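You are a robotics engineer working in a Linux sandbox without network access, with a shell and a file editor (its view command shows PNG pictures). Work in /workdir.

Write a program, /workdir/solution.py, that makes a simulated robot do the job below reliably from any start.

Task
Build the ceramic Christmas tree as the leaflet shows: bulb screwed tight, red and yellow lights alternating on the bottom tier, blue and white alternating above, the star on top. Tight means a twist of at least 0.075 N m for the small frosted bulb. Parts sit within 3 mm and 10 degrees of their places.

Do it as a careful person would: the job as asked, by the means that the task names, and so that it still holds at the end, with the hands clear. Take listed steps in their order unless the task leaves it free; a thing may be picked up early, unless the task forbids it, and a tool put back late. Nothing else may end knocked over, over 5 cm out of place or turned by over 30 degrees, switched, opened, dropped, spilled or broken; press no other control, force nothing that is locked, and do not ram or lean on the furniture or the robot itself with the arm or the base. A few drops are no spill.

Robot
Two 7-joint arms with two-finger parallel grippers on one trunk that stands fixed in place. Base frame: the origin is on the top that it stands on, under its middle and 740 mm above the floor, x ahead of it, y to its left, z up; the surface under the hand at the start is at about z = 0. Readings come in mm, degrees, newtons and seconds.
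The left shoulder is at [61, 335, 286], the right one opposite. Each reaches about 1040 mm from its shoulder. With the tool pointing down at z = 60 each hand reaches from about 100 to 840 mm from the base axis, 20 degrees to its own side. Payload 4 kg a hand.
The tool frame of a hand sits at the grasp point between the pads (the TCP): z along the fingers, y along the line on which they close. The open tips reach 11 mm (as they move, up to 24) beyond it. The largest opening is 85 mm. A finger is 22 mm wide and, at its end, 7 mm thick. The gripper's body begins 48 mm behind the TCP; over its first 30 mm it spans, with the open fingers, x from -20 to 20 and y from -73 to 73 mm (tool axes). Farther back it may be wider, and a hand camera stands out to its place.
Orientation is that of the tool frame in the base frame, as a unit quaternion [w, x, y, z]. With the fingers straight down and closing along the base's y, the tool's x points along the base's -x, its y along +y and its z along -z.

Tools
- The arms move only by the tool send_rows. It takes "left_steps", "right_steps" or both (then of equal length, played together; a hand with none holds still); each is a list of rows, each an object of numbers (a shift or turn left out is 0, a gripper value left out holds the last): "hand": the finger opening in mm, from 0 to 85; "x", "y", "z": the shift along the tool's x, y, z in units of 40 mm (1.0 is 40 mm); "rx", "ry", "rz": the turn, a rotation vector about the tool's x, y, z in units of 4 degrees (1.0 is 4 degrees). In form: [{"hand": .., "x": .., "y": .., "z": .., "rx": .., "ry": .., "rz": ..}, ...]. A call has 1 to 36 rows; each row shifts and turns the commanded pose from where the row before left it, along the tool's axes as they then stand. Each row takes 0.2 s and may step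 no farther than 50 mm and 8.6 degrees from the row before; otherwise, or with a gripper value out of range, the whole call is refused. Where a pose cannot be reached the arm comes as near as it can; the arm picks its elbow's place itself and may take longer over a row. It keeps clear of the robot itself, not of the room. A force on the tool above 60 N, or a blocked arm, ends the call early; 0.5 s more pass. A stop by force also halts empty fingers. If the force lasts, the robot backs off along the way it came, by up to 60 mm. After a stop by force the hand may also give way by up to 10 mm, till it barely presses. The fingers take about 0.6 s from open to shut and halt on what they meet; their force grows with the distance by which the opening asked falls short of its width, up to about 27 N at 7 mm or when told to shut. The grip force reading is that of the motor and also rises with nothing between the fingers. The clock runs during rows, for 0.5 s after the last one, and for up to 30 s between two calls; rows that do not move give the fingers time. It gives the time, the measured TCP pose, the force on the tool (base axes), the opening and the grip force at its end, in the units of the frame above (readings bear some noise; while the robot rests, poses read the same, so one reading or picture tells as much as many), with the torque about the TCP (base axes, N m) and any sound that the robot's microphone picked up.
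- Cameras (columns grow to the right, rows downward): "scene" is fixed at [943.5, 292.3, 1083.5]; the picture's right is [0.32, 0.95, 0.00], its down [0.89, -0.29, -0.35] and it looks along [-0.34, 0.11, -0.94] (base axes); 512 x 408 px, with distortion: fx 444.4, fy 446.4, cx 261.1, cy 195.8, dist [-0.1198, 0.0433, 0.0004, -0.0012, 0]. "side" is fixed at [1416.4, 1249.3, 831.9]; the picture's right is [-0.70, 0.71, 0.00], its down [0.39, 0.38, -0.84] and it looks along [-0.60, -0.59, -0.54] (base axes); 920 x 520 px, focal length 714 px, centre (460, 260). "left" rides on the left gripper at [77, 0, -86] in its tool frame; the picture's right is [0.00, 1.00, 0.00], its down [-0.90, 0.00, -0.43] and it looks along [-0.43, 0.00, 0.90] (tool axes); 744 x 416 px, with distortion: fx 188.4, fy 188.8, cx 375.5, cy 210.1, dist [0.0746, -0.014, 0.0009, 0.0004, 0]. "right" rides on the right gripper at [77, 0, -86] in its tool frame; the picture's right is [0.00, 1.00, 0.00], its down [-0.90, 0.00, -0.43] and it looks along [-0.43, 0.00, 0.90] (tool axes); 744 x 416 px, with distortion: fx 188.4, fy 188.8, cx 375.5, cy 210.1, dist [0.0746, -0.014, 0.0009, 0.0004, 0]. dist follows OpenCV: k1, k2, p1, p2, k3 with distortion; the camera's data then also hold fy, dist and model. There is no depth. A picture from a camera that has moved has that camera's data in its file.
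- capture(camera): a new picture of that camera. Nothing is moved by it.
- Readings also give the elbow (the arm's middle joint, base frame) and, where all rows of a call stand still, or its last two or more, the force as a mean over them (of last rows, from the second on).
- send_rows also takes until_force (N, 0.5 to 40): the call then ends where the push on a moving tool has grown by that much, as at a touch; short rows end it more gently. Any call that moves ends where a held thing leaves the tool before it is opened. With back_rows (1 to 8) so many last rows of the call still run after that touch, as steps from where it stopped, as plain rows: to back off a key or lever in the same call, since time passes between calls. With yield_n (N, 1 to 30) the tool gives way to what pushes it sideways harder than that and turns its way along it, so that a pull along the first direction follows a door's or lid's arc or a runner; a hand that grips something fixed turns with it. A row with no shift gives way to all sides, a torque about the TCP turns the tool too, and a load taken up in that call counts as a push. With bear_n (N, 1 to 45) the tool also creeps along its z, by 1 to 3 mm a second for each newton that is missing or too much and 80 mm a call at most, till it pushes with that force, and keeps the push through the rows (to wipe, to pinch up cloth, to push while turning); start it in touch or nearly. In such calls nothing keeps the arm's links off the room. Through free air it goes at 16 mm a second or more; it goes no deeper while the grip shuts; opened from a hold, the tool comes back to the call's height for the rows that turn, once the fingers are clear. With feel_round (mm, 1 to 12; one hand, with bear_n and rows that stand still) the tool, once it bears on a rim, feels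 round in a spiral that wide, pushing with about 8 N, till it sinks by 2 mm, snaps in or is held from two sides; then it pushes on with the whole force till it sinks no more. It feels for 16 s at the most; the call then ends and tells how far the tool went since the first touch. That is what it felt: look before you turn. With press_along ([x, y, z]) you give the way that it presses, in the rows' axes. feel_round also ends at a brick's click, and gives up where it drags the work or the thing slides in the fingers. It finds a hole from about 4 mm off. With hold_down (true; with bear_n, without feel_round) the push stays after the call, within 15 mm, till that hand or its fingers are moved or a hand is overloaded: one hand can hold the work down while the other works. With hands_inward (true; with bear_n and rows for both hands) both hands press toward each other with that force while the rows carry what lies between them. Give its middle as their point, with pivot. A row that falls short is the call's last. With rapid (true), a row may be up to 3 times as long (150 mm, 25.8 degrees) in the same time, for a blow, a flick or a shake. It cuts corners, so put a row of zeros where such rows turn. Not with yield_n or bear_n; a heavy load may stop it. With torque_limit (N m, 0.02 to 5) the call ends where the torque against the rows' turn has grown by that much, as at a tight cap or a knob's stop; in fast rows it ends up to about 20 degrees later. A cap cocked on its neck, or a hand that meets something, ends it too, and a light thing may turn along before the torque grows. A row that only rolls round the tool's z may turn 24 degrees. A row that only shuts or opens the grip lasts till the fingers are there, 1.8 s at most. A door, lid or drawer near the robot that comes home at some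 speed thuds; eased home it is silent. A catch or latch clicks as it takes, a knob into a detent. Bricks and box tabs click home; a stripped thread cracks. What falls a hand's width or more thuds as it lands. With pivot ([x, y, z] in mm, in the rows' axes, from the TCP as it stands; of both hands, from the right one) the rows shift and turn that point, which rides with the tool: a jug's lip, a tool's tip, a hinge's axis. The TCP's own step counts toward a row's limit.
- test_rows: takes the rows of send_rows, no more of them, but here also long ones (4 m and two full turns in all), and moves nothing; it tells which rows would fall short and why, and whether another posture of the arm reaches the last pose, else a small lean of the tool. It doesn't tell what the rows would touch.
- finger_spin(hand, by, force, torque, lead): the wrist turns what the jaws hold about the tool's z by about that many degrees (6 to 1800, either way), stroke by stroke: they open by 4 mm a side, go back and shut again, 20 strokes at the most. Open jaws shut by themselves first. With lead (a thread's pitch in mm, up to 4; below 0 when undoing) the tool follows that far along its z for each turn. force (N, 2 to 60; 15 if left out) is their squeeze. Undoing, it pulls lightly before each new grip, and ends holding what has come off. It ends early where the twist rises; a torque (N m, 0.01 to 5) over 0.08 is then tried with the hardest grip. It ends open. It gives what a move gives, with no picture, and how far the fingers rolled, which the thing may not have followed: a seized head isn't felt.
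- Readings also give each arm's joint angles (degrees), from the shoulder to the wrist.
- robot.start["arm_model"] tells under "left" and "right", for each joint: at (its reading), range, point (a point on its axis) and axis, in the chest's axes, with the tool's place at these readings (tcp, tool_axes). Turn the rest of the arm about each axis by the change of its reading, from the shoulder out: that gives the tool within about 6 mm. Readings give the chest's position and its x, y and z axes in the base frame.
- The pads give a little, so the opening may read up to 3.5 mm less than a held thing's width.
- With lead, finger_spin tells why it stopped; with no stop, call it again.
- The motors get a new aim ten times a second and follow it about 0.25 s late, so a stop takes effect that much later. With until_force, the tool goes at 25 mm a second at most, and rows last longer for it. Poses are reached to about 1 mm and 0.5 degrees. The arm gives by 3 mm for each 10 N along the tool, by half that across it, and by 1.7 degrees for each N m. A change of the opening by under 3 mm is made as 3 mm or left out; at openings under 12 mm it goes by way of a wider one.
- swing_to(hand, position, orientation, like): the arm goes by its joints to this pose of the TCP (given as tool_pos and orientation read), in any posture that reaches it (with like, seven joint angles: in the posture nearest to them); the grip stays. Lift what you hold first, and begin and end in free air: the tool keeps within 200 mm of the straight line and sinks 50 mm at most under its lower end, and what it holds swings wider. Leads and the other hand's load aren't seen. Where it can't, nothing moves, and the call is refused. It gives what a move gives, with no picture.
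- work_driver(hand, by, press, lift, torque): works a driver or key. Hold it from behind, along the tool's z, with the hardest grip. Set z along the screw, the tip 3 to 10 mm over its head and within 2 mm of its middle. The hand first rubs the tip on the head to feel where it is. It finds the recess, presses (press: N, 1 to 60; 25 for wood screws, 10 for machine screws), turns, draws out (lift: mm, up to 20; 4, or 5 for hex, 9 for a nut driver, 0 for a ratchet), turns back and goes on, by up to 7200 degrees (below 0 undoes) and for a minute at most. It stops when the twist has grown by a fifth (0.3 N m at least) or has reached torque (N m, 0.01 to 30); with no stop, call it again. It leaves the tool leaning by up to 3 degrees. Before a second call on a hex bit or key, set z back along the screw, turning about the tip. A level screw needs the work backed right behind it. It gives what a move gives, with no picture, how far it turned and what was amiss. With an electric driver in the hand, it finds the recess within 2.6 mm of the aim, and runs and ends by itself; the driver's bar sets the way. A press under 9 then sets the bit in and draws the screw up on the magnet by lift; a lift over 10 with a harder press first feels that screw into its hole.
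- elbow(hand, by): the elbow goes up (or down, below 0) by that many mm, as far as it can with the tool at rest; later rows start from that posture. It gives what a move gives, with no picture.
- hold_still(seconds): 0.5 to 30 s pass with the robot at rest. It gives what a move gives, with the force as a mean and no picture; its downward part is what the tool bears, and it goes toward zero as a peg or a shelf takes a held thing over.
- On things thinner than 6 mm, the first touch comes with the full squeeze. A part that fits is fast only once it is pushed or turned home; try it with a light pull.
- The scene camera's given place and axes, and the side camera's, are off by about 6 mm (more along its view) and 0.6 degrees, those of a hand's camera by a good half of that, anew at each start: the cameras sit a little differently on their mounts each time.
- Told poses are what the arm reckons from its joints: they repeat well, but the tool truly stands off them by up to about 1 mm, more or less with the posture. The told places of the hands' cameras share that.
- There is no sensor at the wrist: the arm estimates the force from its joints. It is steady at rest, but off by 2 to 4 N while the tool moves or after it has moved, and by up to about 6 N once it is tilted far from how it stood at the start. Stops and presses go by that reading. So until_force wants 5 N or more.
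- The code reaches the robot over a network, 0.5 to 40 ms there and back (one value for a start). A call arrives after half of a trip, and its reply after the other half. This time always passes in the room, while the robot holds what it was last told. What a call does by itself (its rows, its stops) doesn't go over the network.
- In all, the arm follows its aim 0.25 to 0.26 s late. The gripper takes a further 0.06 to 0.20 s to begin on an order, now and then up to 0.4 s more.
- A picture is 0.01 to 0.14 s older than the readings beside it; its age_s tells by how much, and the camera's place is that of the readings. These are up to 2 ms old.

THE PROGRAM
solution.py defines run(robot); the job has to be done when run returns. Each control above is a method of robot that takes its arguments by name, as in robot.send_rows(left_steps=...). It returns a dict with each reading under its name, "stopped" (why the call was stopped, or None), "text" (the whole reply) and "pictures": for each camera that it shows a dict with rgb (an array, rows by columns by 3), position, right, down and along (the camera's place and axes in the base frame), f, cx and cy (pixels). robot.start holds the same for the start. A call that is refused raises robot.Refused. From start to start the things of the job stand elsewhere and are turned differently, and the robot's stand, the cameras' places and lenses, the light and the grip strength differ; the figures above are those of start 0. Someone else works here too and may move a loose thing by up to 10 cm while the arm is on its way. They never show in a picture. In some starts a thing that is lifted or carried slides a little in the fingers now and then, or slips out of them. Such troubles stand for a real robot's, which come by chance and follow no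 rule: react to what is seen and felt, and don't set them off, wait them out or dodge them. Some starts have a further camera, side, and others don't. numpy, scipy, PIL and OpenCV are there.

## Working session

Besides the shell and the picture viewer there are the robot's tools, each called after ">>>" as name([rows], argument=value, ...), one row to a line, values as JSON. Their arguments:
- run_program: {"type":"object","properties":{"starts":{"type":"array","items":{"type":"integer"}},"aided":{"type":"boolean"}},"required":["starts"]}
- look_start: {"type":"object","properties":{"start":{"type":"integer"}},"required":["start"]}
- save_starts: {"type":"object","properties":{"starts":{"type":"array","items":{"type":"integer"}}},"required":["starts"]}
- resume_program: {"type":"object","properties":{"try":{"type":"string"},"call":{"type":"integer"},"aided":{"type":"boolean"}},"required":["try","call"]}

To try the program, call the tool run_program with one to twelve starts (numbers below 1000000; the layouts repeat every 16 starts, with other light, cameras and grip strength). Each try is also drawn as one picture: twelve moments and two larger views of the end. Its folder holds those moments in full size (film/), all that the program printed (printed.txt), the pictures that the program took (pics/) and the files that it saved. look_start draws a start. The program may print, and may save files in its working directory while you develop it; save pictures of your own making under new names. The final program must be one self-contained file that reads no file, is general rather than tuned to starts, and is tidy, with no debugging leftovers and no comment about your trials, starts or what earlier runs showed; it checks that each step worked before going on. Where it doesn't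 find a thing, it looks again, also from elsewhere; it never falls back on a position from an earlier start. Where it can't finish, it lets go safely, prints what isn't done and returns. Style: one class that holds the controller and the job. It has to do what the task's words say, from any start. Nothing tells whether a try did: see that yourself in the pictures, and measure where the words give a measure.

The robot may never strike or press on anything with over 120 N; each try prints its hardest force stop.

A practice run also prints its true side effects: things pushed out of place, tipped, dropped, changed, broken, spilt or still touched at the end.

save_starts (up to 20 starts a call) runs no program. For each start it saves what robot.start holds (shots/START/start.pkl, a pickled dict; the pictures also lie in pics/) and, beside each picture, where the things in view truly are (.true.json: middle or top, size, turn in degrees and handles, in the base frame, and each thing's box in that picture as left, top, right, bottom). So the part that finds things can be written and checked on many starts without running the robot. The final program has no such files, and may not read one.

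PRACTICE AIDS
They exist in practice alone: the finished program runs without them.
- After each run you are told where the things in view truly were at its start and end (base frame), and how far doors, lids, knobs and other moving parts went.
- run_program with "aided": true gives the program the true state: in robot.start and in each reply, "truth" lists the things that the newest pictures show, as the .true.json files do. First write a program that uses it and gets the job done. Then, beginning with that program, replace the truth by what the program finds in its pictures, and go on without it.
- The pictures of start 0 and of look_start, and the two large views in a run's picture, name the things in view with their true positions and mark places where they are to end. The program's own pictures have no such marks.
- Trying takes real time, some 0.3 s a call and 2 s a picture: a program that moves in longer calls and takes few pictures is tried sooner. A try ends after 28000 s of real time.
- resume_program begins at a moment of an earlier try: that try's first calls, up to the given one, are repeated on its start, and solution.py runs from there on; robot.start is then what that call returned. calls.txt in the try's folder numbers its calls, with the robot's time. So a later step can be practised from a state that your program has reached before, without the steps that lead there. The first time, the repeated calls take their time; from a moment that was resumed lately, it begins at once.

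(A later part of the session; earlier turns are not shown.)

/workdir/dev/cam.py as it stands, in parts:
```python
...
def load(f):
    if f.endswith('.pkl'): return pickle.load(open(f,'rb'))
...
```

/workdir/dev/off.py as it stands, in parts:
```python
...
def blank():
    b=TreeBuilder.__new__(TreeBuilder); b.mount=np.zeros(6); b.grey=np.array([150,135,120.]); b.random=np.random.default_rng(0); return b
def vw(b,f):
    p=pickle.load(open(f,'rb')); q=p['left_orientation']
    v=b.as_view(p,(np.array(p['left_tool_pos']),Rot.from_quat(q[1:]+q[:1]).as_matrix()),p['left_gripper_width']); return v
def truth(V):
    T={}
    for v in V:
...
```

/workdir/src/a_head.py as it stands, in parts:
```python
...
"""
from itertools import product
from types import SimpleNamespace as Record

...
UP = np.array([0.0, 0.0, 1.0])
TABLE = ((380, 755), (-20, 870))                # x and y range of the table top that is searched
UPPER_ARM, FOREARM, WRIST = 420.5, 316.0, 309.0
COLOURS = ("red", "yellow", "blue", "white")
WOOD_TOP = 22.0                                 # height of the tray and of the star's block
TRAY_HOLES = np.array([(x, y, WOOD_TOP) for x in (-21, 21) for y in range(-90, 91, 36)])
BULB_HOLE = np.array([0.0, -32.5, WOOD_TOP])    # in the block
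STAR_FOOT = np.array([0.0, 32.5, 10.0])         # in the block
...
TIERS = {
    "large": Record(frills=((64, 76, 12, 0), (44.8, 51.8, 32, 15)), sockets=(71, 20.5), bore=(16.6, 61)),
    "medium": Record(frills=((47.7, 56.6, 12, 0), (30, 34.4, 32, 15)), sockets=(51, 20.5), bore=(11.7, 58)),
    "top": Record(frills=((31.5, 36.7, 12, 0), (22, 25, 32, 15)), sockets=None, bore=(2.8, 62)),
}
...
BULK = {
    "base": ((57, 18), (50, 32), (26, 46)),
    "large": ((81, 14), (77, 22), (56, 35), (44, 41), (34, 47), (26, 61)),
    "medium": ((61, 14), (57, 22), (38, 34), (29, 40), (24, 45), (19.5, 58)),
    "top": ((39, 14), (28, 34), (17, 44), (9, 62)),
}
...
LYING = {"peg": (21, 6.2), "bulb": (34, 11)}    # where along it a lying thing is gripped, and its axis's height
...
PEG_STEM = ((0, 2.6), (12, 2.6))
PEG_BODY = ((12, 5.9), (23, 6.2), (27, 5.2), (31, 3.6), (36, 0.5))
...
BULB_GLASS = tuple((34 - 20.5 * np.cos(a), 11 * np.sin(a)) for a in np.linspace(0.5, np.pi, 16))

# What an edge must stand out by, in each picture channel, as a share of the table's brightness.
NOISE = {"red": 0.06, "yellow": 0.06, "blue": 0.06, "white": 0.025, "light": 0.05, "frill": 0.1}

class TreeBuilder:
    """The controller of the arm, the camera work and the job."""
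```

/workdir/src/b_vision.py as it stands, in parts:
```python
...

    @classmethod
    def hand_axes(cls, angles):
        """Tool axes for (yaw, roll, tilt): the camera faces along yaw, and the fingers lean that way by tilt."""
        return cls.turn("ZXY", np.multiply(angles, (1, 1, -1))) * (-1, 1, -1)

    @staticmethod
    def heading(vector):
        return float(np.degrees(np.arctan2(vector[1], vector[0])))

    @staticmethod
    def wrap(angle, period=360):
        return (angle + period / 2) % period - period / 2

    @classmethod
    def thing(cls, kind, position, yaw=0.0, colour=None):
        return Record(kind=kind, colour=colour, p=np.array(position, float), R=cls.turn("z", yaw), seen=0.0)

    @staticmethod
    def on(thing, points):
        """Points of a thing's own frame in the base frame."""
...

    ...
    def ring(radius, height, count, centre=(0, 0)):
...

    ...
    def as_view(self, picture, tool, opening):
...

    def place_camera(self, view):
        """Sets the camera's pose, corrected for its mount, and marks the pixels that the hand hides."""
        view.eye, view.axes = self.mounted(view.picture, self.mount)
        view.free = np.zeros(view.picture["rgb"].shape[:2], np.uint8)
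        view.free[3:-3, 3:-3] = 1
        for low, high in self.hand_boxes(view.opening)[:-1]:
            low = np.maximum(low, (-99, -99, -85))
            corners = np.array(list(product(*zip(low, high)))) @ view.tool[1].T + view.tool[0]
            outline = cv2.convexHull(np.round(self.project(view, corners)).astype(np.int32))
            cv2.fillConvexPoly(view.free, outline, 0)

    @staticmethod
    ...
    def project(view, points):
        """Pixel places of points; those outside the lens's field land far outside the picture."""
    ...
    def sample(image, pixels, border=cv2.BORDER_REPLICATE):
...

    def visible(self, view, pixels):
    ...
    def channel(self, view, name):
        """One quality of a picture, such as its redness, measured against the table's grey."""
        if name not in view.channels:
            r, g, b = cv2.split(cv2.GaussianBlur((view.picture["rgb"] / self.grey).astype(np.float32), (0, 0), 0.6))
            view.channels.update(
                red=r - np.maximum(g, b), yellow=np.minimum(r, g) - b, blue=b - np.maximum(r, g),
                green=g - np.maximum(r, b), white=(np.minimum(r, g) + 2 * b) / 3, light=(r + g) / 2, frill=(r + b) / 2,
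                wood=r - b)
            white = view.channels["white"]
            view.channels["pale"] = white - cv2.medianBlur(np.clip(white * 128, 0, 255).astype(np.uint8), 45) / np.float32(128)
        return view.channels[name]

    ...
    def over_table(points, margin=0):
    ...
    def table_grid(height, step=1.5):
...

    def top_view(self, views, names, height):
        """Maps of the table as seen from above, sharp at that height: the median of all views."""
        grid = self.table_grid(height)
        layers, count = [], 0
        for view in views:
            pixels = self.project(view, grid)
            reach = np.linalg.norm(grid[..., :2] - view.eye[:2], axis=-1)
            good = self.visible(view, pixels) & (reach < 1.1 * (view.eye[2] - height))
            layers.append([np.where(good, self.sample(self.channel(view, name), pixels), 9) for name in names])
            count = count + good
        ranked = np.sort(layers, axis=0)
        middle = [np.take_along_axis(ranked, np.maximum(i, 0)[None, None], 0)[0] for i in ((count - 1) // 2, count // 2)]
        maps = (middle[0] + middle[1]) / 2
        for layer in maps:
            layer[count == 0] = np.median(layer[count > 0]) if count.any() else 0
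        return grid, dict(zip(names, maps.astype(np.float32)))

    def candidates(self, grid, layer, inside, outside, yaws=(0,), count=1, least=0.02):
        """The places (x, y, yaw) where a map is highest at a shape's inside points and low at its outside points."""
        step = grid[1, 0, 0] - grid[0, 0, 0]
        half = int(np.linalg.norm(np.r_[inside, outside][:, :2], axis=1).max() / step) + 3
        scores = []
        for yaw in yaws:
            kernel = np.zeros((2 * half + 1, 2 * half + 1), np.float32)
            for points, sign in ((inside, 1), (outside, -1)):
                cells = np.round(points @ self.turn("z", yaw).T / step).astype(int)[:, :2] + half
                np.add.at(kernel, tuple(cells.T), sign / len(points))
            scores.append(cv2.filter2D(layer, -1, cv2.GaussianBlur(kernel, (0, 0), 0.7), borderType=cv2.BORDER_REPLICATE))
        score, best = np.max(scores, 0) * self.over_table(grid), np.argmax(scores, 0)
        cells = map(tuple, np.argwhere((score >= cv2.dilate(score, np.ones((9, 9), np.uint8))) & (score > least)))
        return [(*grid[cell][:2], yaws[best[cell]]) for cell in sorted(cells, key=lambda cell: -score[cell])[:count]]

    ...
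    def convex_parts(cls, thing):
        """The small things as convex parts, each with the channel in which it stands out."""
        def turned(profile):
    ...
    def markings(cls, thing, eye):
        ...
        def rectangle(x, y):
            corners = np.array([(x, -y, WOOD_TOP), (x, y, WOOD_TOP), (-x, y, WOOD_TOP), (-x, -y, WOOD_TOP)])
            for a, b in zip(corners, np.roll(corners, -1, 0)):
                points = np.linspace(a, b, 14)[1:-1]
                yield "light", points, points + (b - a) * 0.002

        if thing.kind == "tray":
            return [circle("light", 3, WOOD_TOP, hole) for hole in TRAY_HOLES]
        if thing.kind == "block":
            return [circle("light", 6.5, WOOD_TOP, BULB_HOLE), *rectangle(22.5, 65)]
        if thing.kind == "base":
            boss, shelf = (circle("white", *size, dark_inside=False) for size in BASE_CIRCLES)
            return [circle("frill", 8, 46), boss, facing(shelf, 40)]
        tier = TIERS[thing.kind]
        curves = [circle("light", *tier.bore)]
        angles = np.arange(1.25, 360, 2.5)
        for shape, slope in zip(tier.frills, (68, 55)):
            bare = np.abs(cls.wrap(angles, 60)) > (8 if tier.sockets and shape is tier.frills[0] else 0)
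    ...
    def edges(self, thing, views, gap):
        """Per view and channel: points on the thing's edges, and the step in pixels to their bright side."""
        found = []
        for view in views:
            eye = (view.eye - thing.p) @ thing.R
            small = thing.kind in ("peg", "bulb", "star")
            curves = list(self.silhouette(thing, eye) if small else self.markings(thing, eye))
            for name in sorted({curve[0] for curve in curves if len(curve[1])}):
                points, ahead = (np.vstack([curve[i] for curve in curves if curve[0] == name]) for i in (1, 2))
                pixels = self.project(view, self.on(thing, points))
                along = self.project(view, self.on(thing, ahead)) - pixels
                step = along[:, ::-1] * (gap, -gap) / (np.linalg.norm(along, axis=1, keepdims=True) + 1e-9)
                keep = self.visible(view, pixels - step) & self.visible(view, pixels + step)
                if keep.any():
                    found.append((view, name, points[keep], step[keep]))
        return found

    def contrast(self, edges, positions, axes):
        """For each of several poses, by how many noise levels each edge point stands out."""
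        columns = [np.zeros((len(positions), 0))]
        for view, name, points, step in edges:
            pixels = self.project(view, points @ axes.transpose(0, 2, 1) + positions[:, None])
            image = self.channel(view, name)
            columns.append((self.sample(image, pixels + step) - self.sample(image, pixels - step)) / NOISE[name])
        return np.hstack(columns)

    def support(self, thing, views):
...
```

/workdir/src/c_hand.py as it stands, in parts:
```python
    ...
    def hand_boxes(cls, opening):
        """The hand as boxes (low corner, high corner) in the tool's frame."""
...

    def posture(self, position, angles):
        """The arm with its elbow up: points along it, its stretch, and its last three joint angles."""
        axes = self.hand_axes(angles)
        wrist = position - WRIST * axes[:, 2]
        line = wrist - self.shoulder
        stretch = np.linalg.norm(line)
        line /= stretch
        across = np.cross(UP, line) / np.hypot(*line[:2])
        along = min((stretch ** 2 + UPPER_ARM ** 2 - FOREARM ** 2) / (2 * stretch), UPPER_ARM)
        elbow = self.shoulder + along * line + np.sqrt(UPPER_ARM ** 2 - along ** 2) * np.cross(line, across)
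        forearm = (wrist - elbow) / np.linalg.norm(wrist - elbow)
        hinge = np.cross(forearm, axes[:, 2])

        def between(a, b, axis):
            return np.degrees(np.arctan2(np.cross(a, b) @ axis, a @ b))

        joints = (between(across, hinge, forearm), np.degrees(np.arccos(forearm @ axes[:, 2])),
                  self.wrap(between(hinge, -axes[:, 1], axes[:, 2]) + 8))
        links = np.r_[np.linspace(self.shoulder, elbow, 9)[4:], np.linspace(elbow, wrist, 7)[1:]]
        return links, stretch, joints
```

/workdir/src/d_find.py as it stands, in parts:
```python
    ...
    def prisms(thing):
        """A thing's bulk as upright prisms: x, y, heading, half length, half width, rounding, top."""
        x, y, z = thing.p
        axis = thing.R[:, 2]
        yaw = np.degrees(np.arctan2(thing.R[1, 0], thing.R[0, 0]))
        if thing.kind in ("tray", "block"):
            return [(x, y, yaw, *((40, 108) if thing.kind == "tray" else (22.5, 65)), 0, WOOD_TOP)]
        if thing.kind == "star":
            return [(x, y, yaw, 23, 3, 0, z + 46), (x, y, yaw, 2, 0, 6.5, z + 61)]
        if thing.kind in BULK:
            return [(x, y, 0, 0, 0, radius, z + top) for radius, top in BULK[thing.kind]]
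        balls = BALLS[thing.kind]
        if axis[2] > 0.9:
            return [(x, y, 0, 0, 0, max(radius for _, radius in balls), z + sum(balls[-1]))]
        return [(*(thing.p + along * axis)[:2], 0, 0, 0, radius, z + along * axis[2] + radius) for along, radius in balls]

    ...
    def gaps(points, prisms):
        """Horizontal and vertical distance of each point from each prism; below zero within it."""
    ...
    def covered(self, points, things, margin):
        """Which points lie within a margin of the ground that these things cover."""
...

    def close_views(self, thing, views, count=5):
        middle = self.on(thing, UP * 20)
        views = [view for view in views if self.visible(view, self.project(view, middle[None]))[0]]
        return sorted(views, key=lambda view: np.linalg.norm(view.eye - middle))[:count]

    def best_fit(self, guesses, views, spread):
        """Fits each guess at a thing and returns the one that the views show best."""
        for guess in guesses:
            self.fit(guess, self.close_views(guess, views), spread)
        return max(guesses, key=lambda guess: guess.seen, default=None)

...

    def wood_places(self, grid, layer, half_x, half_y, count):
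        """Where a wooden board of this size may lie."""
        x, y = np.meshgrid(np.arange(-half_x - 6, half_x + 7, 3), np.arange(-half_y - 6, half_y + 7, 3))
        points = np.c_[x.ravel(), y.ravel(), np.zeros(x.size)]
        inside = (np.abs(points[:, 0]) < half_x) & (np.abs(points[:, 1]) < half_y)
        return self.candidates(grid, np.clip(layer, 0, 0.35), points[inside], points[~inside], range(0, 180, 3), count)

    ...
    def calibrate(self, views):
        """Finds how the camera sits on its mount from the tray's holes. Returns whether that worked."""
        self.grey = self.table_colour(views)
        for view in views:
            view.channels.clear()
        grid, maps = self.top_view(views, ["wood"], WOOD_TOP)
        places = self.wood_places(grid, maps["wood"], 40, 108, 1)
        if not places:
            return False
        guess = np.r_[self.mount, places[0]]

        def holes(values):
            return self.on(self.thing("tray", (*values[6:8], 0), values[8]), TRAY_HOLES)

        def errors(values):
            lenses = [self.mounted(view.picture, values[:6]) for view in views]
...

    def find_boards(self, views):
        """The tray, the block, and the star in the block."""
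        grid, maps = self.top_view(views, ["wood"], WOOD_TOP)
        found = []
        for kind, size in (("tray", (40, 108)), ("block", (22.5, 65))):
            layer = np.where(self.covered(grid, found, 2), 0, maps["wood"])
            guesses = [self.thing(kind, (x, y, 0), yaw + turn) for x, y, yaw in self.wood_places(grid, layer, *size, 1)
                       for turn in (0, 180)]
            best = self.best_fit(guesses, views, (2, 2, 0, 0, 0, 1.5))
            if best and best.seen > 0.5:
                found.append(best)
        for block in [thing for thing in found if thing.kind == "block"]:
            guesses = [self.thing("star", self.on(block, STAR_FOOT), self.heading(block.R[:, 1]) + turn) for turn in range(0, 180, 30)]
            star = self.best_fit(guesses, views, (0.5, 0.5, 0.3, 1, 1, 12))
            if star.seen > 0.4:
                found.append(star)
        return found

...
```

View /workdir/v/a.png

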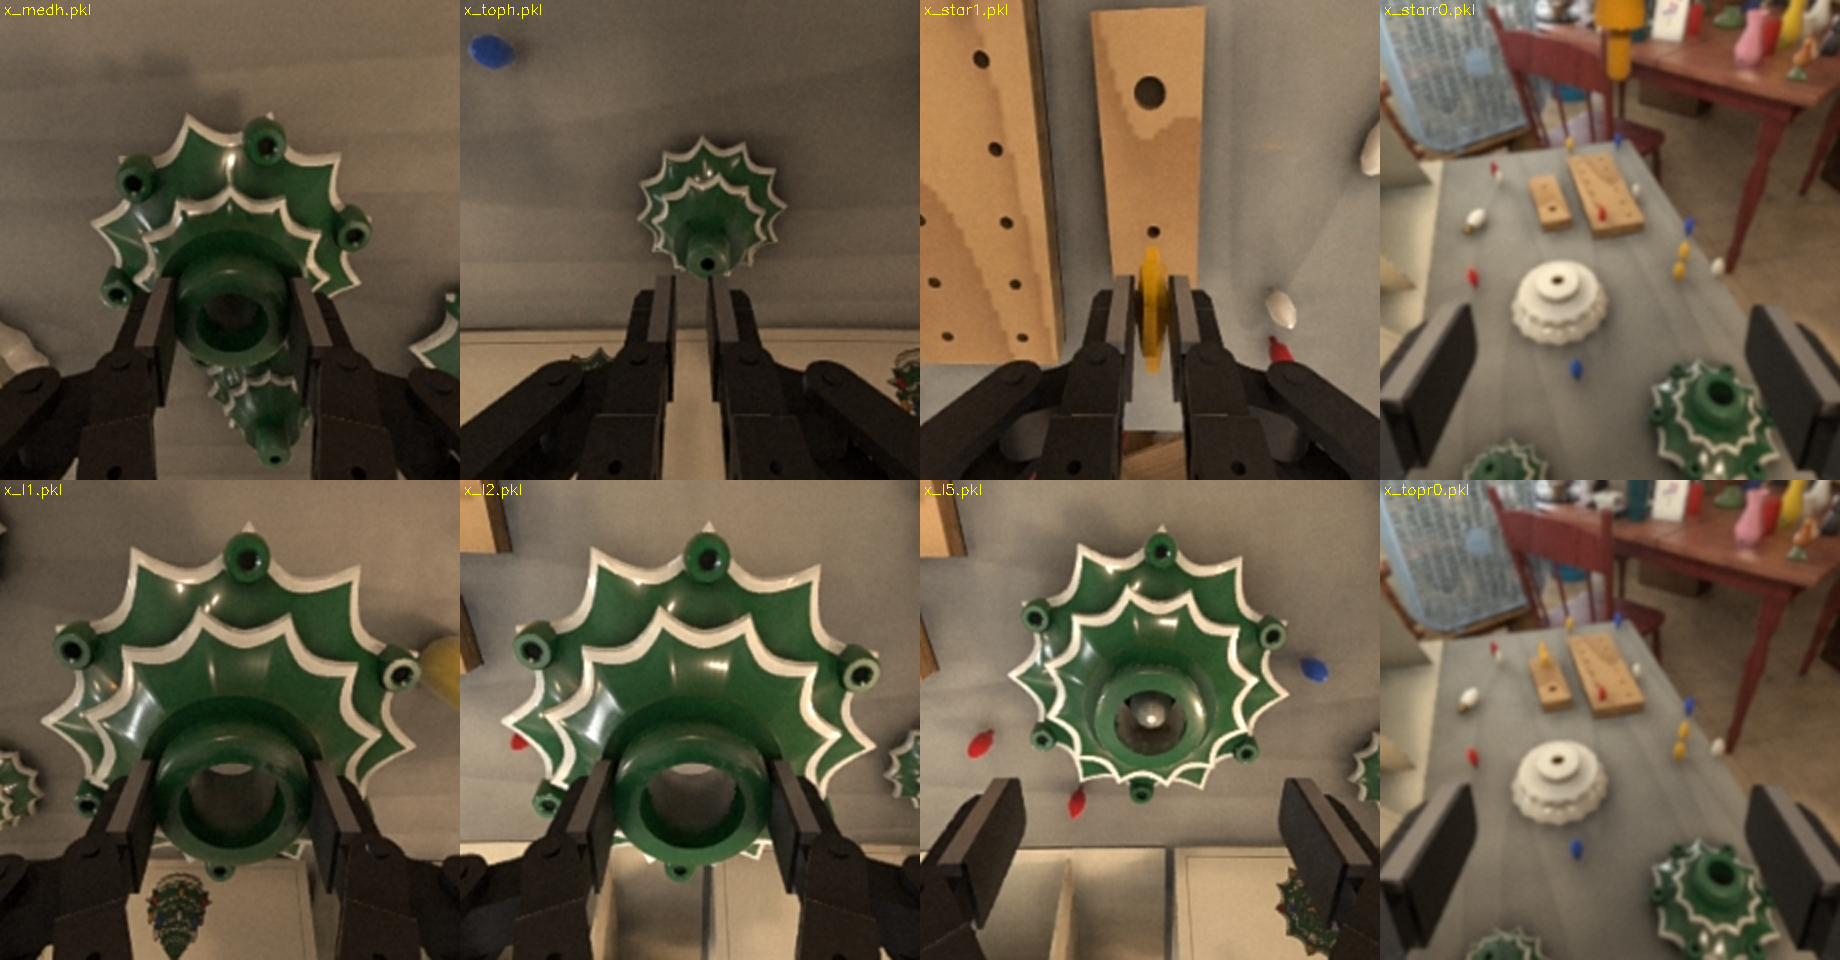

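```bash
cd /workdir && python3 - <<'E'
import re
def sub(f,a,b):
    s=open(f).read(); assert s.count(a)==1,(f,a,s.count(a)); open(f,'w').write(s.replace(a,b))
sub('src/b_vision.py',"red=r - np.maximum(g, b), yellow","red=r - np.maximum(2 * g - b, b), yellow")
sub('src/b_vision.py','''        return Record(kind=kind, colour=colour, p=np.array(position, float), R=cls.turn("z", yaw), seen=0.0)
''','''        return Record(kind=kind, colour=colour, p=np.array(position, float), R=cls.turn("z", yaw), seen=0.0, seat=None)

    @staticmethod
    def chain(*frames):
        """The frame that results where each frame is given in the one before it."""
        p, R = np.zeros(3), np.eye(3)
        for frame in frames:
            p, R = p + R @ frame.p, R @ frame.R
        return Record(p=p, R=R)

    @staticmethod
    def inverse(frame):
        return Record(p=-frame.p @ frame.R, R=frame.R.T)

    @classmethod
    def frame(cls, pose):
        """The tool's frame at a pose (x, y, z, yaw, roll, tilt)."""
        return Record(p=pose[:3], R=cls.hand_axes(pose[3:]))

    @staticmethod
    def pose_of(frame):
        return np.r_[frame.p, Rotation.from_matrix(frame.R * (-1, 1, -1)).as_euler("ZXY", degrees=True) * (1, 1, -1)]
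''')
sub('src/b_vision.py','''            corners = np.array(list(product(*zip(low, high)))) @ view.tool[1].T + view.tool[0]
            outline = cv2.convexHull(np.round(self.project(view, corners)).astype(np.int32))
            cv2.fillConvexPoly(view.free, outline, 0)
''','''            self.hide(view, self.on(view.tool, list(product(*zip(low, high)))))

    def hide(self, view, corners):
        cv2.fillConvexPoly(view.free, cv2.convexHull(np.round(self.project(view, corners)).astype(np.int32)), 0)
''')
sub('src/b_vision.py','''                keep = self.visible(view, pixels - step) & self.visible(view, pixels + step)
''','''                keep = self.visible(view, pixels - step) & self.visible(view, pixels + step)
                if thing is self.held and name == "white":
                    name = "shaded"
                elif thing.colour == "white" and thing.R[2, 2] > 0.9:
                    keep &= points[:, 2] > 19       # below that, a standing light is darker than the table
''')
sub('src/b_vision.py','''            image = self.channel(view, name)
            columns.append((self.sample(image, pixels + step) - self.sample(image, pixels - step)) / NOISE[name])
''','''            image = self.channel(view, name)
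            rise = (self.sample(image, pixels + step) - self.sample(image, pixels - step)) / NOISE[name]
            columns.append(np.abs(rise).mean(-1) if name == "shaded" else rise)
''')
sub('src/b_vision.py','''                wood=r - b)''','''                wood=r - b, shaded=cv2.merge((r, g, b)))''')
sub('src/a_head.py','''"white": 0.025, "light": 0.05, "frill": 0.1}''','''"white": 0.025, "shaded": 0.05, "light": 0.05, "frill": 0.1}''')
sub('src/a_head.py','''COLOURS = ("red", "yellow", "blue", "white")
''','''# The leaflets' boards and the neighbouring kits as boxes: x range, y range, top.
FURNITURE = [((0, 365 - 0.61 * z), (-10, 435), z + 25) for z in range(0, 265, 25)] + [
    ((0, 350), (425, 900), 270), ((0, 366), (425, 900), 15), ((0, 366), (-400, -10), 270), ((0, 800), (-400, -22), 110)]
# Where the camera looks down on the table from: x, y, yaw.
SURVEY = ((470, 760, -25), (470, 500, -25), (470, 220, -35), (560, 200, -90), (600, 520, -90), (600, 800, -90),
          (690, 740, -180), (690, 460, -180), (660, 170, -180), (580, 400, -270), (580, 660, -270))

PARTS = {("tray", None): 1, ("block", None): 1, ("star", None): 1, ("base", None): 1, ("large", None): 1,
         ("medium", None): 1, ("top", None): 1, ("bulb", None): 1,
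         ("peg", "red"): 3, ("peg", "yellow"): 3, ("peg", "blue"): 3, ("peg", "white"): 3}
TIGHT = 0.12                                    # twist in N m to which the bulb is screwed
''')
sub('src/a_head.py','''
# What an edge''','''
# How the things are gripped. width: between the pads; openings: on the way in; turns: the turns about its axis
# at which a thing can be taken. A style is (tilt of the hand, x and z of the grip point in the tool's frame, its
# place along the thing's axis).
LEANS = ((0, 0), (-14, -2), (14, 2), (-24, -4), (24, 4), (-32, -4), (32, 4))
GRIPS = {
    "peg": Record(width=12.4, openings=(24, 19), turns=range(0, 360, 15),
                  upright=[(tilt, x, 18, 22.5) for tilt, x in LEANS] + [(0, -5, 18, 22.5), (0, 5, 18, 22.5)],
                  lying=[(40, -7.5, 20.5, 22), (32, -7.5, 20.3, 22), (90, 0, 19, 21), (-90, 0, 19, 21),
                         (65, -7.5, 20, 21), (-65, 7.5, 20, 21), (115, 7.5, 20, 21), (-115, -7.5, 20, 21)]),
    "bulb": Record(width=21.6, openings=(36, 29), turns=range(0, 360, 15),
                   upright=[(tilt, x, 15, 34) for tilt, x in LEANS],
                   lying=[(40, -4.5, 18, 34), (32, -4.5, 18, 34), (90, 0, 16, 34), (-90, 0, 16, 34),
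                          (65, -4, 17, 34), (-65, 4, 17, 34), (115, 4, 17, 34), (-115, -4, 17, 34)]),
    "star": Record(width=12.8, openings=(28,), turns=(0, 180), upright=[(tilt, 0, 17, 37) for tilt, _ in LEANS[:5]]),
    "large": Record(width=52, openings=(72,), turns=range(0, 360, 15), upright=[(tilt, 0, 14, 54) for tilt, _ in LEANS[:3]]),
    "medium": Record(width=38.8, openings=(58,), turns=range(0, 360, 15), upright=[(tilt, 0, 15, 53) for tilt, _ in LEANS[:3]]),
    "top": Record(width=17.6, openings=(38,), turns=range(0, 360, 15), upright=[(tilt, 0, 16, 54) for tilt, _ in LEANS[:3]]),
}
# Where each part goes: the part under it, its height on that part, how deep it enters, the steps in which it may be turned.
STACK = {"bulb": ("base", 40.5, 5.5, 15), "large": ("base", 32, 14, 15), "medium": ("large", 46.5, 14.5, 60),
         "top": ("medium", 43.5, 14.5, 30), "star": ("top", 50, 12, 60)}

# What an edge''')
sub('src/a_head.py','''    """The controller of the arm, the camera work and the job."""
''','''    """The controller of the arm, the camera work and the job."""

    def __init__(self, robot):
        self.robot = robot
        self.random = np.random.default_rng(0)
        self.shoulder = np.add(robot.start["chest position"], robot.start["arm_model"]["left"]["point"][1])
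        self.mount = np.zeros(6)    # shift and turn of the hand camera from its told place
        self.grey = np.ones(3)      # the table's colour in the pictures
        self.things = []            # the things whose places are known
        self.held = None            # the thing in the fingers
        self.hold = None            # the tool's frame in that of the held thing
        self.read(robot.start)
''')
sub('src/c_hand.py','''    def posture(self, position, angles):
        """The arm with its elbow up: points along it, its stretch, and its last three joint angles."""
        axes = self.hand_axes(angles)
        wrist = position - WRIST * axes[:, 2]
''','''    @classmethod
    @lru_cache
    def hand_points(cls, opening):
        """Points all over the hand and the wrist, in the tool's frame."""
        clouds = [cls.ring(50, height, 24) for height in range(-300, -149, 25)]
        for low, high in cls.hand_boxes(opening):
            spacing = 6 if high[2] > 0 else 11
            grid = np.array(list(product(*(np.linspace(a, b, int((b - a) / spacing) + 2) for a, b in zip(low, high)))))
            clouds.append(grid[((grid == low) | (grid == high)).any(1)])
        return np.vstack(clouds)

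    def posture(self, pose):
        """The arm with its elbow up: points along it, its stretch, and its last three joint angles."""
        axes = self.hand_axes(pose[3:])
        wrist = pose[:3] - WRIST * axes[:, 2]
''')
s=open('src/c_hand.py').read(); open('src/c_hand.py','w').write("\n    # ------------------------------------------------------------------ the hand and the arm\n"+s)
sub('src/a_head.py',"from itertools import product\n","from functools import lru_cache\nfrom itertools import product\n")
sub('dev/off.py',"b.random=np.random.default_rng(0); return b","b.random=np.random.default_rng(0); b.held=None; b.things=[]; b.shoulder=np.array([61,335,286.]); b.pose=np.array([550,500,200,-180,0,0.]); b.opening=85; return b")
sub('dev/off.py',"(np.array(p['left_tool_pos']),Rot.from_quat(q[1:]+q[:1]).as_matrix())","Record(p=np.array(p['left_tool_pos']),R=Rot.from_quat(q[1:]+q[:1]).as_matrix())")

s=open('src/d_find.py').read()
i=s.index('    def find_boards')
s=s[:i]+'''    def all_of(self, kind, colour=None):
        return [thing for thing in self.things if thing.kind == kind and colour in (None, thing.colour)]

    def one(self, kind):
        if not self.all_of(kind):
            raise RuntimeError(f"the {kind} is not to be seen")
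        return self.all_of(kind)[0]

    def missing(self):
        """The (kind, colour) of the things whose places aren't known."""
        return [part for part, count in PARTS.items() if len(self.all_of(*part)) < count]

    def take_stock(self, views):
        """Adds the missing things that these views show to the known ones."""
        maps = {}

        def layer(name, height):
            if (name, height) not in maps:
                maps[name, height] = self.top_view(views, name, height)
            return np.where(self.covered(self.table_grid(0), self.things, 2), np.median(maps[name, height]), maps[name, height])

        for kind, colour in self.missing():
            finder = {"tray": self.find_wood, "block": self.find_wood, "star": self.find_star,
                      "bulb": self.find_small, "peg": self.find_small}.get(kind, self.find_ceramic)
            for thing in sorted(finder(views, layer, kind, colour), key=lambda thing: -thing.seen):
                middle = self.on(thing, UP * 20)
                others = [other for other in self.things if not thing.seat or other is not thing.seat.host]
                if ((kind, colour) in self.missing() and thing.seen > 0.5 and self.over_table(middle)
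                        and not self.covered(middle, others, 4)):
                    self.things.append(thing)

    def find_wood(self, views, layer, kind, colour):
        places = self.wood_places(layer("wood", WOOD_TOP), *WOOD[kind])
        return [self.best_fit([self.thing(kind, (x, y, 0), yaw + turn) for turn in (0, 180)], views, (2, 2, 0, 0, 0, 1.5))
                for x, y, yaw in places]

    def find_star(self, views, layer, kind, colour):
        return [self.best_fit([self.seated(kind, None, self.seat(block, STAR_FOOT, 12), turn) for turn in range(0, 180, 30)],
                              views, (0.5, 0.5, 0.3, 1, 1, 12)) for block in self.all_of("block")]

    def find_ceramic(self, views, layer, kind, colour):
        """The base or a tier, standing on the table."""
        radius = BULK[kind][0][0]
        shown = np.clip(layer("white", 28), 0, 1.6) if kind == "base" else np.clip(layer("green", 28), 0, 0.15)
        inside = np.vstack([self.ring(share * radius, 0, 60) for share in (0.45, 0.55, 0.65, 0.75)])
        yaws = (0,) if kind == "base" else range(0, 60, 10)
        return [self.best_fit([self.thing(kind, (x, y, 0), yaw) for yaw in yaws], views, (3, 3, 0, 0, 0, 4 * (kind != "base")))
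                for x, y, _ in self.candidates(shown, inside, self.ring(radius + 6, 0, 90), count=2)]

    def laid(self, kind, middle, heading, colour=None):
        """A light or the bulb on its side, its thickest place over middle, its tip towards heading."""
        along, height = LYING[kind]
        thing = self.thing(kind, (middle[0], middle[1], height), 0, colour)
        thing.R = self.turn("z", heading) @ self.turn("y", 90)
        thing.p -= along * thing.R[:, 2]
        return thing

    def find_small(self, views, layer, kind, colour):
        """The bulb or the lights of one colour: standing, in the tray or lying."""
        count = PARTS[kind, colour] - len(self.all_of(kind, colour))
        name = "pale" if colour in (None, "white") else colour
        found = []
        if kind == "peg":
            inside = np.r_[self.ring(1.5, 0, 6), self.ring(4, 0, 12)]
            for x, y, _ in self.candidates(np.maximum(layer(name, 22), -0.05), inside, self.ring(9, 0, 24), count=count + 4):
                found.append(self.best_fit([self.thing(kind, (x, y, 0), 0, colour)], views, (2, 2, 0, 0, 0, 0), 3))
        if sum(thing.seen > 0.85 for thing in found) < count:
            profile = PEG_STEM + PEG_BODY if kind == "peg" else BULB_GLASS
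            along = np.arange(profile[0][0], profile[-1][0], 1.5)
            radius = np.interp(along, *zip(*profile))
            inside, outside = (np.vstack([np.c_[along - LYING[kind][0], side * width, 0 * along] for side in (-1, 1)])
                               for width in (radius / 2, radius + 3))
            for x, y, yaw in self.candidates(np.maximum(layer(name, 8), -0.05), inside, outside, range(0, 360, 15), count + 3):
                guesses = [self.laid(kind, (x, y), yaw + turn, colour) for turn in (0, 180)]
                found.append(self.best_fit(guesses, views, (3, 3, 0, 0, 0, 8)))
        return found
'''
s=s.replace('''    def best_fit(self, guesses, views, spread):''','''    def best_fit(self, guesses, views, spread, count=5):''').replace("self.close_views(guess, views), spread)","self.close_views(guess, views, count), spread)").replace("def close_views(self, thing, views, count=5)","def close_views(self, thing, views, count)")
s=s.replace("return max(guesses, key=lambda guess: guess.seen, default=None)","return max(guesses, key=lambda guess: guess.seen)")
s=s.replace("def wood_places(self, grid, layer, half_x, half_y, count)","def wood_places(self, layer, half_x, half_y)").replace("self.candidates(grid, np.clip(layer, 0, 0.35), points[inside], points[~inside], range(0, 180, 3), count)","self.candidates(np.clip(layer, 0, 0.35), points[inside], points[~inside], range(0, 180, 3))")
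s=s.replace('''        grid, maps = self.top_view(views, ["wood"], WOOD_TOP)
        places = self.wood_places(grid, maps["wood"], 40, 108, 1)
''','''        places = self.wood_places(self.top_view(views, "wood", WOOD_TOP), *WOOD["tray"])
''')
s=s.replace('''        if thing.kind in ("tray", "block"):
            return [(x, y, yaw, *((40, 108) if thing.kind == "tray" else (22.5, 65)), 0, WOOD_TOP)]''','''        if thing.kind in WOOD:
            return [(x, y, yaw, *WOOD[thing.kind], 0, WOOD_TOP)]''')
open('src/d_find.py','w').write(s)
sub('src/a_head.py','WOOD_TOP = 22.0                                 # height of the tray and of the star\'s block\n','WOOD = {"tray": (40, 108), "block": (22.5, 65)}  # half sizes of the lights\' tray and of the star\'s block\nWOOD_TOP = 22.0\n')
s=open('src/b_vision.py').read()
i=s.index('    def top_view'); j=s.index('        half = int(np.linalg.norm')
s=s[:i]+'''    def top_view(self, views, name, height):
        """A map of the table as seen from above, sharp at that height: the median of all views."""
        grid = self.table_grid(height)
        layers, count = [], 0
        for view in views:
            pixels = self.project(view, grid)
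            reach = np.linalg.norm(grid[..., :2] - view.eye[:2], axis=-1)
            good = self.visible(view, pixels) & (reach < 1.1 * (view.eye[2] - height))
            layers.append(np.where(good, self.sample(self.channel(view, name), pixels), 9))
            count = count + good
        ranked = np.sort(layers, axis=0)
        layer = sum(np.take_along_axis(ranked, np.maximum(i, 0)[None], 0)[0] for i in ((count - 1) // 2, count // 2)) / 2
        layer[count == 0] = np.median(layer[count > 0]) if count.any() else 0
        return layer.astype(np.float32)

    def candidates(self, layer, inside, outside, yaws=(0,), count=1, least=0.02):
        """The places (x, y, yaw) where a map is highest at a shape's inside points and low at its outside points."""
        grid = self.table_grid(0)
        step = grid[1, 0, 0] - grid[0, 0, 0]
'''+s[j:]
s=s.replace("*rectangle(22.5, 65)","*rectangle(*WOOD[\"block\"])")
open('src/b_vision.py','w').write(s)
E
cat > src/e_move.py <<'E'

    # ------------------------------------------------------------------ keeping clear

    def obstacles(self, but=()):
        """The table, the furniture and the known things as prisms."""
        prisms = [(600, 400, 0, 900, 900, 0, 0)]
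        prisms += [((x0 + x1) / 2, (y0 + y1) / 2, 0, (x1 - x0) / 2, (y1 - y0) / 2, 0, top) for (x0, x1), (y0, y1), top in FURNITURE]
        for thing in self.things:
            if thing is not self.held and not any(thing is other for other in but):
                prisms += self.prisms(thing)
        return np.array(prisms)

    def bulk_points(self, thing):
        """Points all over a thing, in its own frame."""
        if thing.kind in BULK:
            return np.vstack([self.ring(radius, height, 48) for radius, top in BULK[thing.kind] for height in (0, top)])
        return np.vstack([corners for _, corners in self.convex_parts(thing)] + [np.zeros((1, 3))])

    def hand_gaps(self, pose, points, prisms):
        """The gaps between prisms and the arm, with these points of the tool's frame, at a pose."""
        prisms = prisms[self.gaps(pose[:3], prisms)[0] < 320]
        points = self.on(self.frame(pose), points)
        beside, above = self.gaps(points[points[:, 2] < prisms[:, 6].max() + 30], prisms)
        arm_beside, arm_above = self.gaps(self.posture(pose)[0], prisms)
        return np.r_[beside, arm_beside - 65], np.r_[above, arm_above - 65]

    def headroom(self, pose, prisms, opening, margin=10):
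        """How far the hand, with what it holds, can come down from a pose and still keep its margin; below 0 it is too low."""
        points = self.hand_points(round(opening))
        if self.held:
            points = np.r_[points, self.on(self.inverse(self.hold), self.bulk_points(self.held))]
        margins = np.where(prisms[:, 6] > 100, 4, margin)
        prisms = prisms + np.outer(margins, (0, 0, 0, 0, 0, 1, 1))
        beside, above = self.hand_gaps(pose, points, prisms)
        return above[beside < 0].min()

    def strain(self, pose):
        """How awkward a pose is for the arm; infinite where it is out of reach."""
        _, stretch, (twist, bend, roll) = self.posture(pose)
        if stretch > 722 or abs(twist) > 125 or not 12 < bend < 113 or abs(roll) > 168:
            return np.inf
        return (max(stretch - 670, 0) / 15 + max(abs(roll) - 135, 0) / 15 + max(bend - 100, 25 - bend, 0) / 5
                + max(abs(twist) - 80, 0) / 20)

    def cost(self, pose, opening, prisms, rise):
        """How awkward and how tight a pose is that is come to from rise above it."""
        strain = max(self.strain(pose), self.strain(self.raised(pose, rise)))
        if strain == np.inf:
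            return strain
        beside, above = self.hand_gaps(pose, self.hand_points(opening), prisms)
        room = np.maximum(beside - 1.5, above)
        if room.min() < 0.3:
            return np.inf
        return strain + max(6 - room[:, 1:].min(), 0) ** 2 / 6 + abs(self.unwound(pose)[3] - self.pose[3]) / 200

    # ------------------------------------------------------------------ moving

    @staticmethod
    def raised(pose, by):
        return pose + np.r_[0, 0, by, 0, 0, 0]

    def unwound(self, pose, roll=None):
        """The same pose with its yaw counted so that the last joint stays within its range between any two poses."""
        roll = self.posture(pose)[2][2] if roll is None else roll
        yaw = self.heading(self.on(self.frame(pose), -WRIST * UP) - self.shoulder) - roll - 170
        return np.r_[pose[:3], yaw + self.wrap(pose[3] - yaw), pose[4:]]

    def tool_pose(self, hand):
        w, x, y, z = self.reply[hand + "_orientation"]
        return self.pose_of(Record(p=self.reply[hand + "_tool_pos"], R=Rotation.from_quat((x, y, z, w)).as_matrix()))

    def read(self, reply):
        self.reply = reply
        self.pose = self.unwound(self.tool_pose("left"), reply["left_joint angles"][6])
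        self.opening = reply["left_gripper_width"]
        if self.held:
            vars(self.held).update(vars(self.chain(self.frame(self.pose), self.inverse(self.hold))))

    def rows(self, poses, step):
        """The rows that lead from pose to pose, with a halt at each."""
        rows = []
        for start, end in zip(poses, poses[1:]):
            count = int(max(np.linalg.norm((end - start)[:3]) / step, np.abs(end - start)[3:].sum() / 8.4)) + 1
            marks = [self.frame(pose) for pose in np.linspace(start, end, count + 1)]
            for here, there in zip(marks, marks[1:]):
                change = self.chain(self.inverse(here), there)
                values = np.r_[change.p / 40, Rotation.from_matrix(change.R).as_rotvec(degrees=True) / 4]
                rows.append(dict(zip(("x", "y", "z", "rx", "ry", "rz"), values.tolist())))
            rows.append({})
        return rows

    def send(self, rows, hand="left", **options):
        """Sends rows until they end or the robot stops, and notices where the held thing has slipped out."""
        for first in range(0, len(rows), 36):
            try:
                self.read(self.robot.send_rows(**{hand + "_steps": rows[first:first + 36]}, **options))
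            except self.robot.Refused as refusal:
                raise RuntimeError(f"a move was refused: {refusal}") from refusal
            if self.held and self.opening < GRIPS[self.held.kind].width - 4:
                slipped, self.held = self.held, None
                self.lose(slipped)
                raise RuntimeError(f"the {slipped.kind} slipped out of the fingers")
            if self.reply["stopped"]:
                break

    def move(self, *poses, step=40, opening=None):
        """Moves through free air."""
        rows = self.rows([self.pose] + [self.unwound(pose) for pose in poses], step)
        if opening is not None:
            rows[0]["hand"] = opening
        self.send(rows)
        if self.reply["stopped"] or np.linalg.norm((self.pose - poses[-1])[:3]) > 8:
            raise RuntimeError(f"the hand didn't get to its place ({self.reply['stopped']})")

    def feel(self, pose, step, force):
        """Moves slowly towards a pose until the hand meets something. Returns how far it stayed short."""
        self.send(self.rows([self.pose, self.unwound(pose)], step), until_force=force)
        return np.linalg.norm((self.pose - pose)[:3])

    def grip(self, opening):
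        self.send([{"hand": opening}])

    def route(self, waypoints, opening, least):
        """A way over these poses at the lowest height that clears everything, and its length; infinite if out of reach."""
        count = [int(max(np.linalg.norm((b - a)[:2]) / 12, np.abs(b - a)[3:].max() / 8)) + 2 for a, b in zip(waypoints, waypoints[1:])]
        marks = np.vstack([np.linspace(a, b, n) for a, b, n in zip(waypoints, waypoints[1:], count)])
        prisms = self.obstacles()
        marks[:, 2] = max([least] + [pose[2] - self.headroom(pose, prisms, opening) for pose in marks])
        if any(self.strain(pose) == np.inf for pose in marks[1:-1]):
            return np.inf, None
        way = [np.r_[pose[:2], max(pose[2], marks[0, 2]), pose[3:]] for pose in waypoints]
        return np.linalg.norm(np.diff(marks[:, :2], axis=0), axis=1).sum() + 5 * marks[0, 2], way

    def travel(self, goal, opening=None, least=0):
        """Goes to a pose, or as low over it as leaves room all round."""
        start, goal = self.pose, self.unwound(goal)

        def inward(pose):
            offset = np.r_[max(pose[0], 500), pose[1]] - self.shoulder[:2]
            return np.r_[self.shoulder[:2] + offset * min(1, 600 / np.linalg.norm(offset)), 0, pose[3], 0, 0]

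        width = max(self.opening, opening or 0)
        length, way = self.route([start, goal], width, least)
        if way is None or way[-1][2] > max(start[2], goal[2]) + 40:
            detour = self.route([start, inward(start), inward(goal), goal], width, least)
            way = detour[1] if detour[0] < length else way
        if way is None:
            raise RuntimeError("there is no clear way for the hand")
        way.append(self.raised(goal, max(-self.headroom(goal, self.obstacles(), width), 0)))
        way = [pose for before, pose in zip([start] + way, way) if np.abs(pose - before).max() > 0.5]
        if way:
            self.move(*way, opening=opening)

    def withdraw(self, by):
        self.move(self.raised(self.pose, by), step=20)

    # ------------------------------------------------------------------ looking

    def look(self):
        return self.as_view(self.robot.capture(camera="left")["pictures"]["left"], self.frame(self.pose), self.opening)

    def look_from(self, x, y, yaw, height=260):
        """A view with the camera straight over a place."""
        def pose_at(turn, tilt):
            angles = (yaw + turn, 0, tilt)
            pose = np.r_[(x, y, height) - self.hand_axes(angles) @ (77, 0, -86), angles]
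            return self.raised(pose, max(-self.headroom(pose, prisms, self.opening, 25), 0))

        prisms = self.obstacles()
        poses = [(pose_at(turn, tilt), abs(turn) / 30 + abs(tilt + 8) / 5) for turn in range(-180, 180, 30) for tilt in (-8, 8, -24)]
        pose = min(poses, key=lambda entry: self.strain(entry[0]) + entry[0][2] / 30 + entry[1])[0]
        self.travel(pose, least=height - 110)
        return self.look()

    def survey(self):
        """Looks over the whole table, sets up the camera and finds all things."""
        views, calibrated = [], False
        for shift in ((0, 0), (25, 60), (-20, -50)):
            views += [self.look_from(x + shift[0], y + shift[1], yaw) for x, y, yaw in SURVEY]
            calibrated = calibrated or self.calibrate(views)
            self.take_stock(views)
            if calibrated and not self.missing():
                return

    def lose(self, thing):
        """Forgets a thing that isn't where it was, and all that sits on it."""
        self.things = [other for other in self.things if other is not thing]
        for other in self.things:
            if other.seat and other.seat.host is thing:
                self.lose(other)
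        self.lost_at = thing.p

    def search(self):
        """Looks for the missing things, first round the place where one was lost, then all over the table."""
        (x0, x1), (y0, y1) = TABLE
        near = [(np.clip(x, x0 + 70, x1 - 50), np.clip(y, y0 + 130, y1 - 50), None) for x, y, _ in self.ring(60, 0, 3, self.lost_at)]
        views = []
        for places in (near, SURVEY):
            if self.missing():
                views += [self.look_from(x, y, self.pose[3] if yaw is None else yaw) for x, y, yaw in places]
                self.take_stock(views)
E
cat > src/f_plan.py <<'E'

    # ------------------------------------------------------------------ choosing grips and places

    @staticmethod
    def seat(host, position, depth, period=15, spare=0.0, R=np.eye(3)):
        """A place on a host, or on the table. A thing enters it by depth, and may be let go spare above it."""
        return Record(host=host, p=np.array(position, float), R=R, depth=depth, turns=range(0, 360, period), spare=spare)

    def seat_frame(self, seat, turn=0):
        return self.chain(*[seat.host] if seat.host else [], seat, self.thing(None, (0, 0, 0), turn))

    def seated(self, kind, colour, seat, turn=0):
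        thing = self.thing(kind, (0, 0, 0), 0, colour)
        vars(thing).update(vars(self.seat_frame(seat, turn)), seat=seat)
        return thing

    def free(self, seats):
        return [seat for seat in seats if not any(
            thing.seat and thing.seat.host is seat.host and np.allclose(thing.seat.p, seat.p) for thing in self.things)]

    def tray_seats(self):
        return self.free([self.seat(tray, hole - 12 * UP, 12, spare=5) for tray in self.all_of("tray") for hole in TRAY_HOLES])

    def hand_pose(self, frame, hold):
        return self.pose_of(self.chain(frame, hold))

    def peek_pose(self, thing, pose):
        """From a held tier's last pose, one in which the camera looks past the tier at what it is to go on."""
        back = self.hand_axes((pose[3], 0, 0))[:, 0] * max(BULK[thing.kind][0][0] + 30, 77)
        return pose + np.r_[70 * UP - back, 0, 0, 0]

    def placing(self, thing, hold, seats):
        """The easiest (cost, seat, turn) at which the hand can put in a thing that it holds like this."""
        prisms, opening = self.obstacles([thing]), round(GRIPS[thing.kind].width + 8)
        best = (np.inf, None, None)
        for seat in seats:
            for turn in seat.turns:
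                pose = self.raised(self.hand_pose(self.seat_frame(seat, turn), hold), seat.spare)
                cost = self.cost(pose, opening, prisms, 45)
                if thing.kind in TIERS and seat.host and cost < best[0]:
                    cost += self.cost(self.peek_pose(thing, pose), opening, prisms, 0)
                best = min(best, (cost, seat, turn), key=lambda entry: entry[0])
            if best[0] < 0.5:
                break
        return best

    def plan(self, thing, seats):
        """The easiest grip on a thing with which it can also be put in one of the seats, or None."""
        grips, prisms = GRIPS[thing.kind], self.obstacles([thing])
        lying = thing.R[2, 2] < 0.5
        best = Record(cost=np.inf)
        for rank, (tilt, x, z, along) in enumerate(grips.lying if lying else grips.upright):
            if best.cost < 1 + 0.4 * rank:
                break
            axes = self.hand_axes((0, 0, tilt))
            style = Record(p=along * UP - axes @ (x, 0, z), R=axes)
            holds = [self.chain(self.thing(None, (0, 0, 0), turn), style) for turn in ((0, 180) if lying else grips.turns)]
            options = []
            for tightness, opening in enumerate(grips.openings):
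                if not options or min(option.cost for option in options) > 2:
                    options += [Record(hold=hold, opening=opening, along=along, cost=0.4 * rank + tightness
                                       + self.cost(self.hand_pose(thing, hold), opening, prisms, 55)) for hold in holds]
            option = min(options, key=lambda option: option.cost)
            if option.cost < best.cost:
                option.cost += self.placing(thing, option.hold, seats)[0]
                best = min(best, option, key=lambda option: option.cost)
        return best if best.cost < np.inf else None

    def laying_seats(self, thing, goals):
        """Clear places on the table where a lying thing could be laid so that it can be taken to one of the goals."""
        others = [other for other in self.things if other is not thing]
        spots = np.array([(x, y, 0) for x in range(460, 701, 30) for y in range(120, 801, 30)], float)
        spots = spots[~self.covered(spots, others, 45)]
        self.things, things = others, self.things
        try:
            for spot, heading in product(sorted(spots, key=lambda spot: np.linalg.norm(spot - thing.p))[:20], range(0, 360, 45)):
                laid = self.laid(thing.kind, spot, heading, thing.colour)
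                plan = self.plan(laid, goals)
                if plan and plan.cost < 4:
                    return [self.seat(None, laid.p, 0, 180, R=laid.R)]
        finally:
            self.things = things
        return []
E
cat > dev/t2.py <<'E'
from off import *
import json
def true_things(s):
    T={}
    for f in glob.glob(f'/workdir/shots/{s%16}/pics/*.true.json'):
        for t in json.load(open(f))['things']: T[tuple(t['centre'])]=t
    return list(T.values())
def scan(s,d=None):
    b=blank(); V=[vw(b,f) for f in sorted(glob.glob(f'{d or "data/%d"%s}/x_s*.pkl'))]
    t0=time.time(); okc=b.calibrate(V); t1=time.time()
    b.take_stock(V); F=b.things; t2=time.time()
    T=true_things(s)+truth(V); print(s,okc,'t',np.diff([t0,t1,t2]).round(1),b.missing(),end=' ')
    out=[]
    for f in F:
        if f.kind in BULK:
            t=[t for t in T if f.kind in t['name']][0]; e=f.p[:2]-t['centre'][:2]; ya=b.wrap(b.heading(f.R[:,0])-t['yaw'],30 if f.kind=='top' else 60)*(f.kind!="base")
            if f.seen<.85 or np.abs(e).max()>2 or abs(ya)>2: out.append(f'{f.kind[:3]} {f.seen:.2f} ({e[0]:.1f},{e[1]:.1f},{ya:.1f})')
        elif f.kind=='peg':
            c=b.on(f,UP*18); t=min([t for t in T if f.colour+' peg' in t['name']],key=lambda t:np.linalg.norm(c-t['centre'])); e=c-t['centre']
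            if f.seen<.85 or np.abs(e).max()>2 or f.R[2,2]<.5: out.append(f'{f.colour[0]}{"L"*int(f.R[2,2]<.5)} {f.seen:.2f}'+(f' {c.round()} ({e[0]:.1f},{e[1]:.1f},{e[2]:.0f})' if np.abs(e).max()>2 else ''))
        elif f.seen<.85: out.append(f'{f.kind} {f.seen:.2f}')
    print(' | '.join(out),flush=True)
    pickle.dump((b.mount,b.grey,F),open(f'data/found{s}.pkl','wb'))
    return b,V,F
if __name__=='__main__':
    for s in map(int,sys.argv[1:]): scan(s)
E
export OMP_NUM_THREADS=1; (python3 dev/t2.py 0 1 2 3 4 5 6 7 > /tmp/a.txt 2>&1 & python3 dev/t2.py 8 9 10 11 12 13 14 15 > /tmp/b.txt 2>&1; wait); cat /tmp/a.txt /tmp/b.txt
```

```text
0 True t [ 3.3 16.2] [] lar 0.98 (-0.8,-2.4,-0.4)
1 True t [ 1.9 16.5] [('top', None)] 
2 True t [ 2.2 15.7] [] top 0.79 (-0.4,1.1,-3.2)
3 True t [ 2.  15.9] [('tray', None)] rL 1.00
4 True t [ 2.1 12.9] [] top 0.67 (0.6,2.0,-5.3)
5 True t [ 2.  13.7] [] 
6 True t [ 1.6 13.1] [] 
7 True t [ 1.9 15.7] [] rL 1.00
8 True t [ 2.8 16.8] [] 
9 True t [ 2.2 17.8] [] 
10 True t [ 2.6 15.2] [] 
11 True t [ 1.9 14.4] [] top 0.85 (-0.7,0.4,-2.9) | y 0.95 [639. 540.  18.] (-1.4,-1.5,12)
12 True t [ 1.8 13.5] [] 
13 True t [ 1.7 16.3] [] wL 0.97
14 True t [ 1.8 14.6] [] top 0.85 (-0.9,-0.2,-3.8) | b 0.93 [574. 783.  18.] (-4.7,-1.8,12) | wL 0.99
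15 True t [ 1.8 12.6] [('top', None)] 
```

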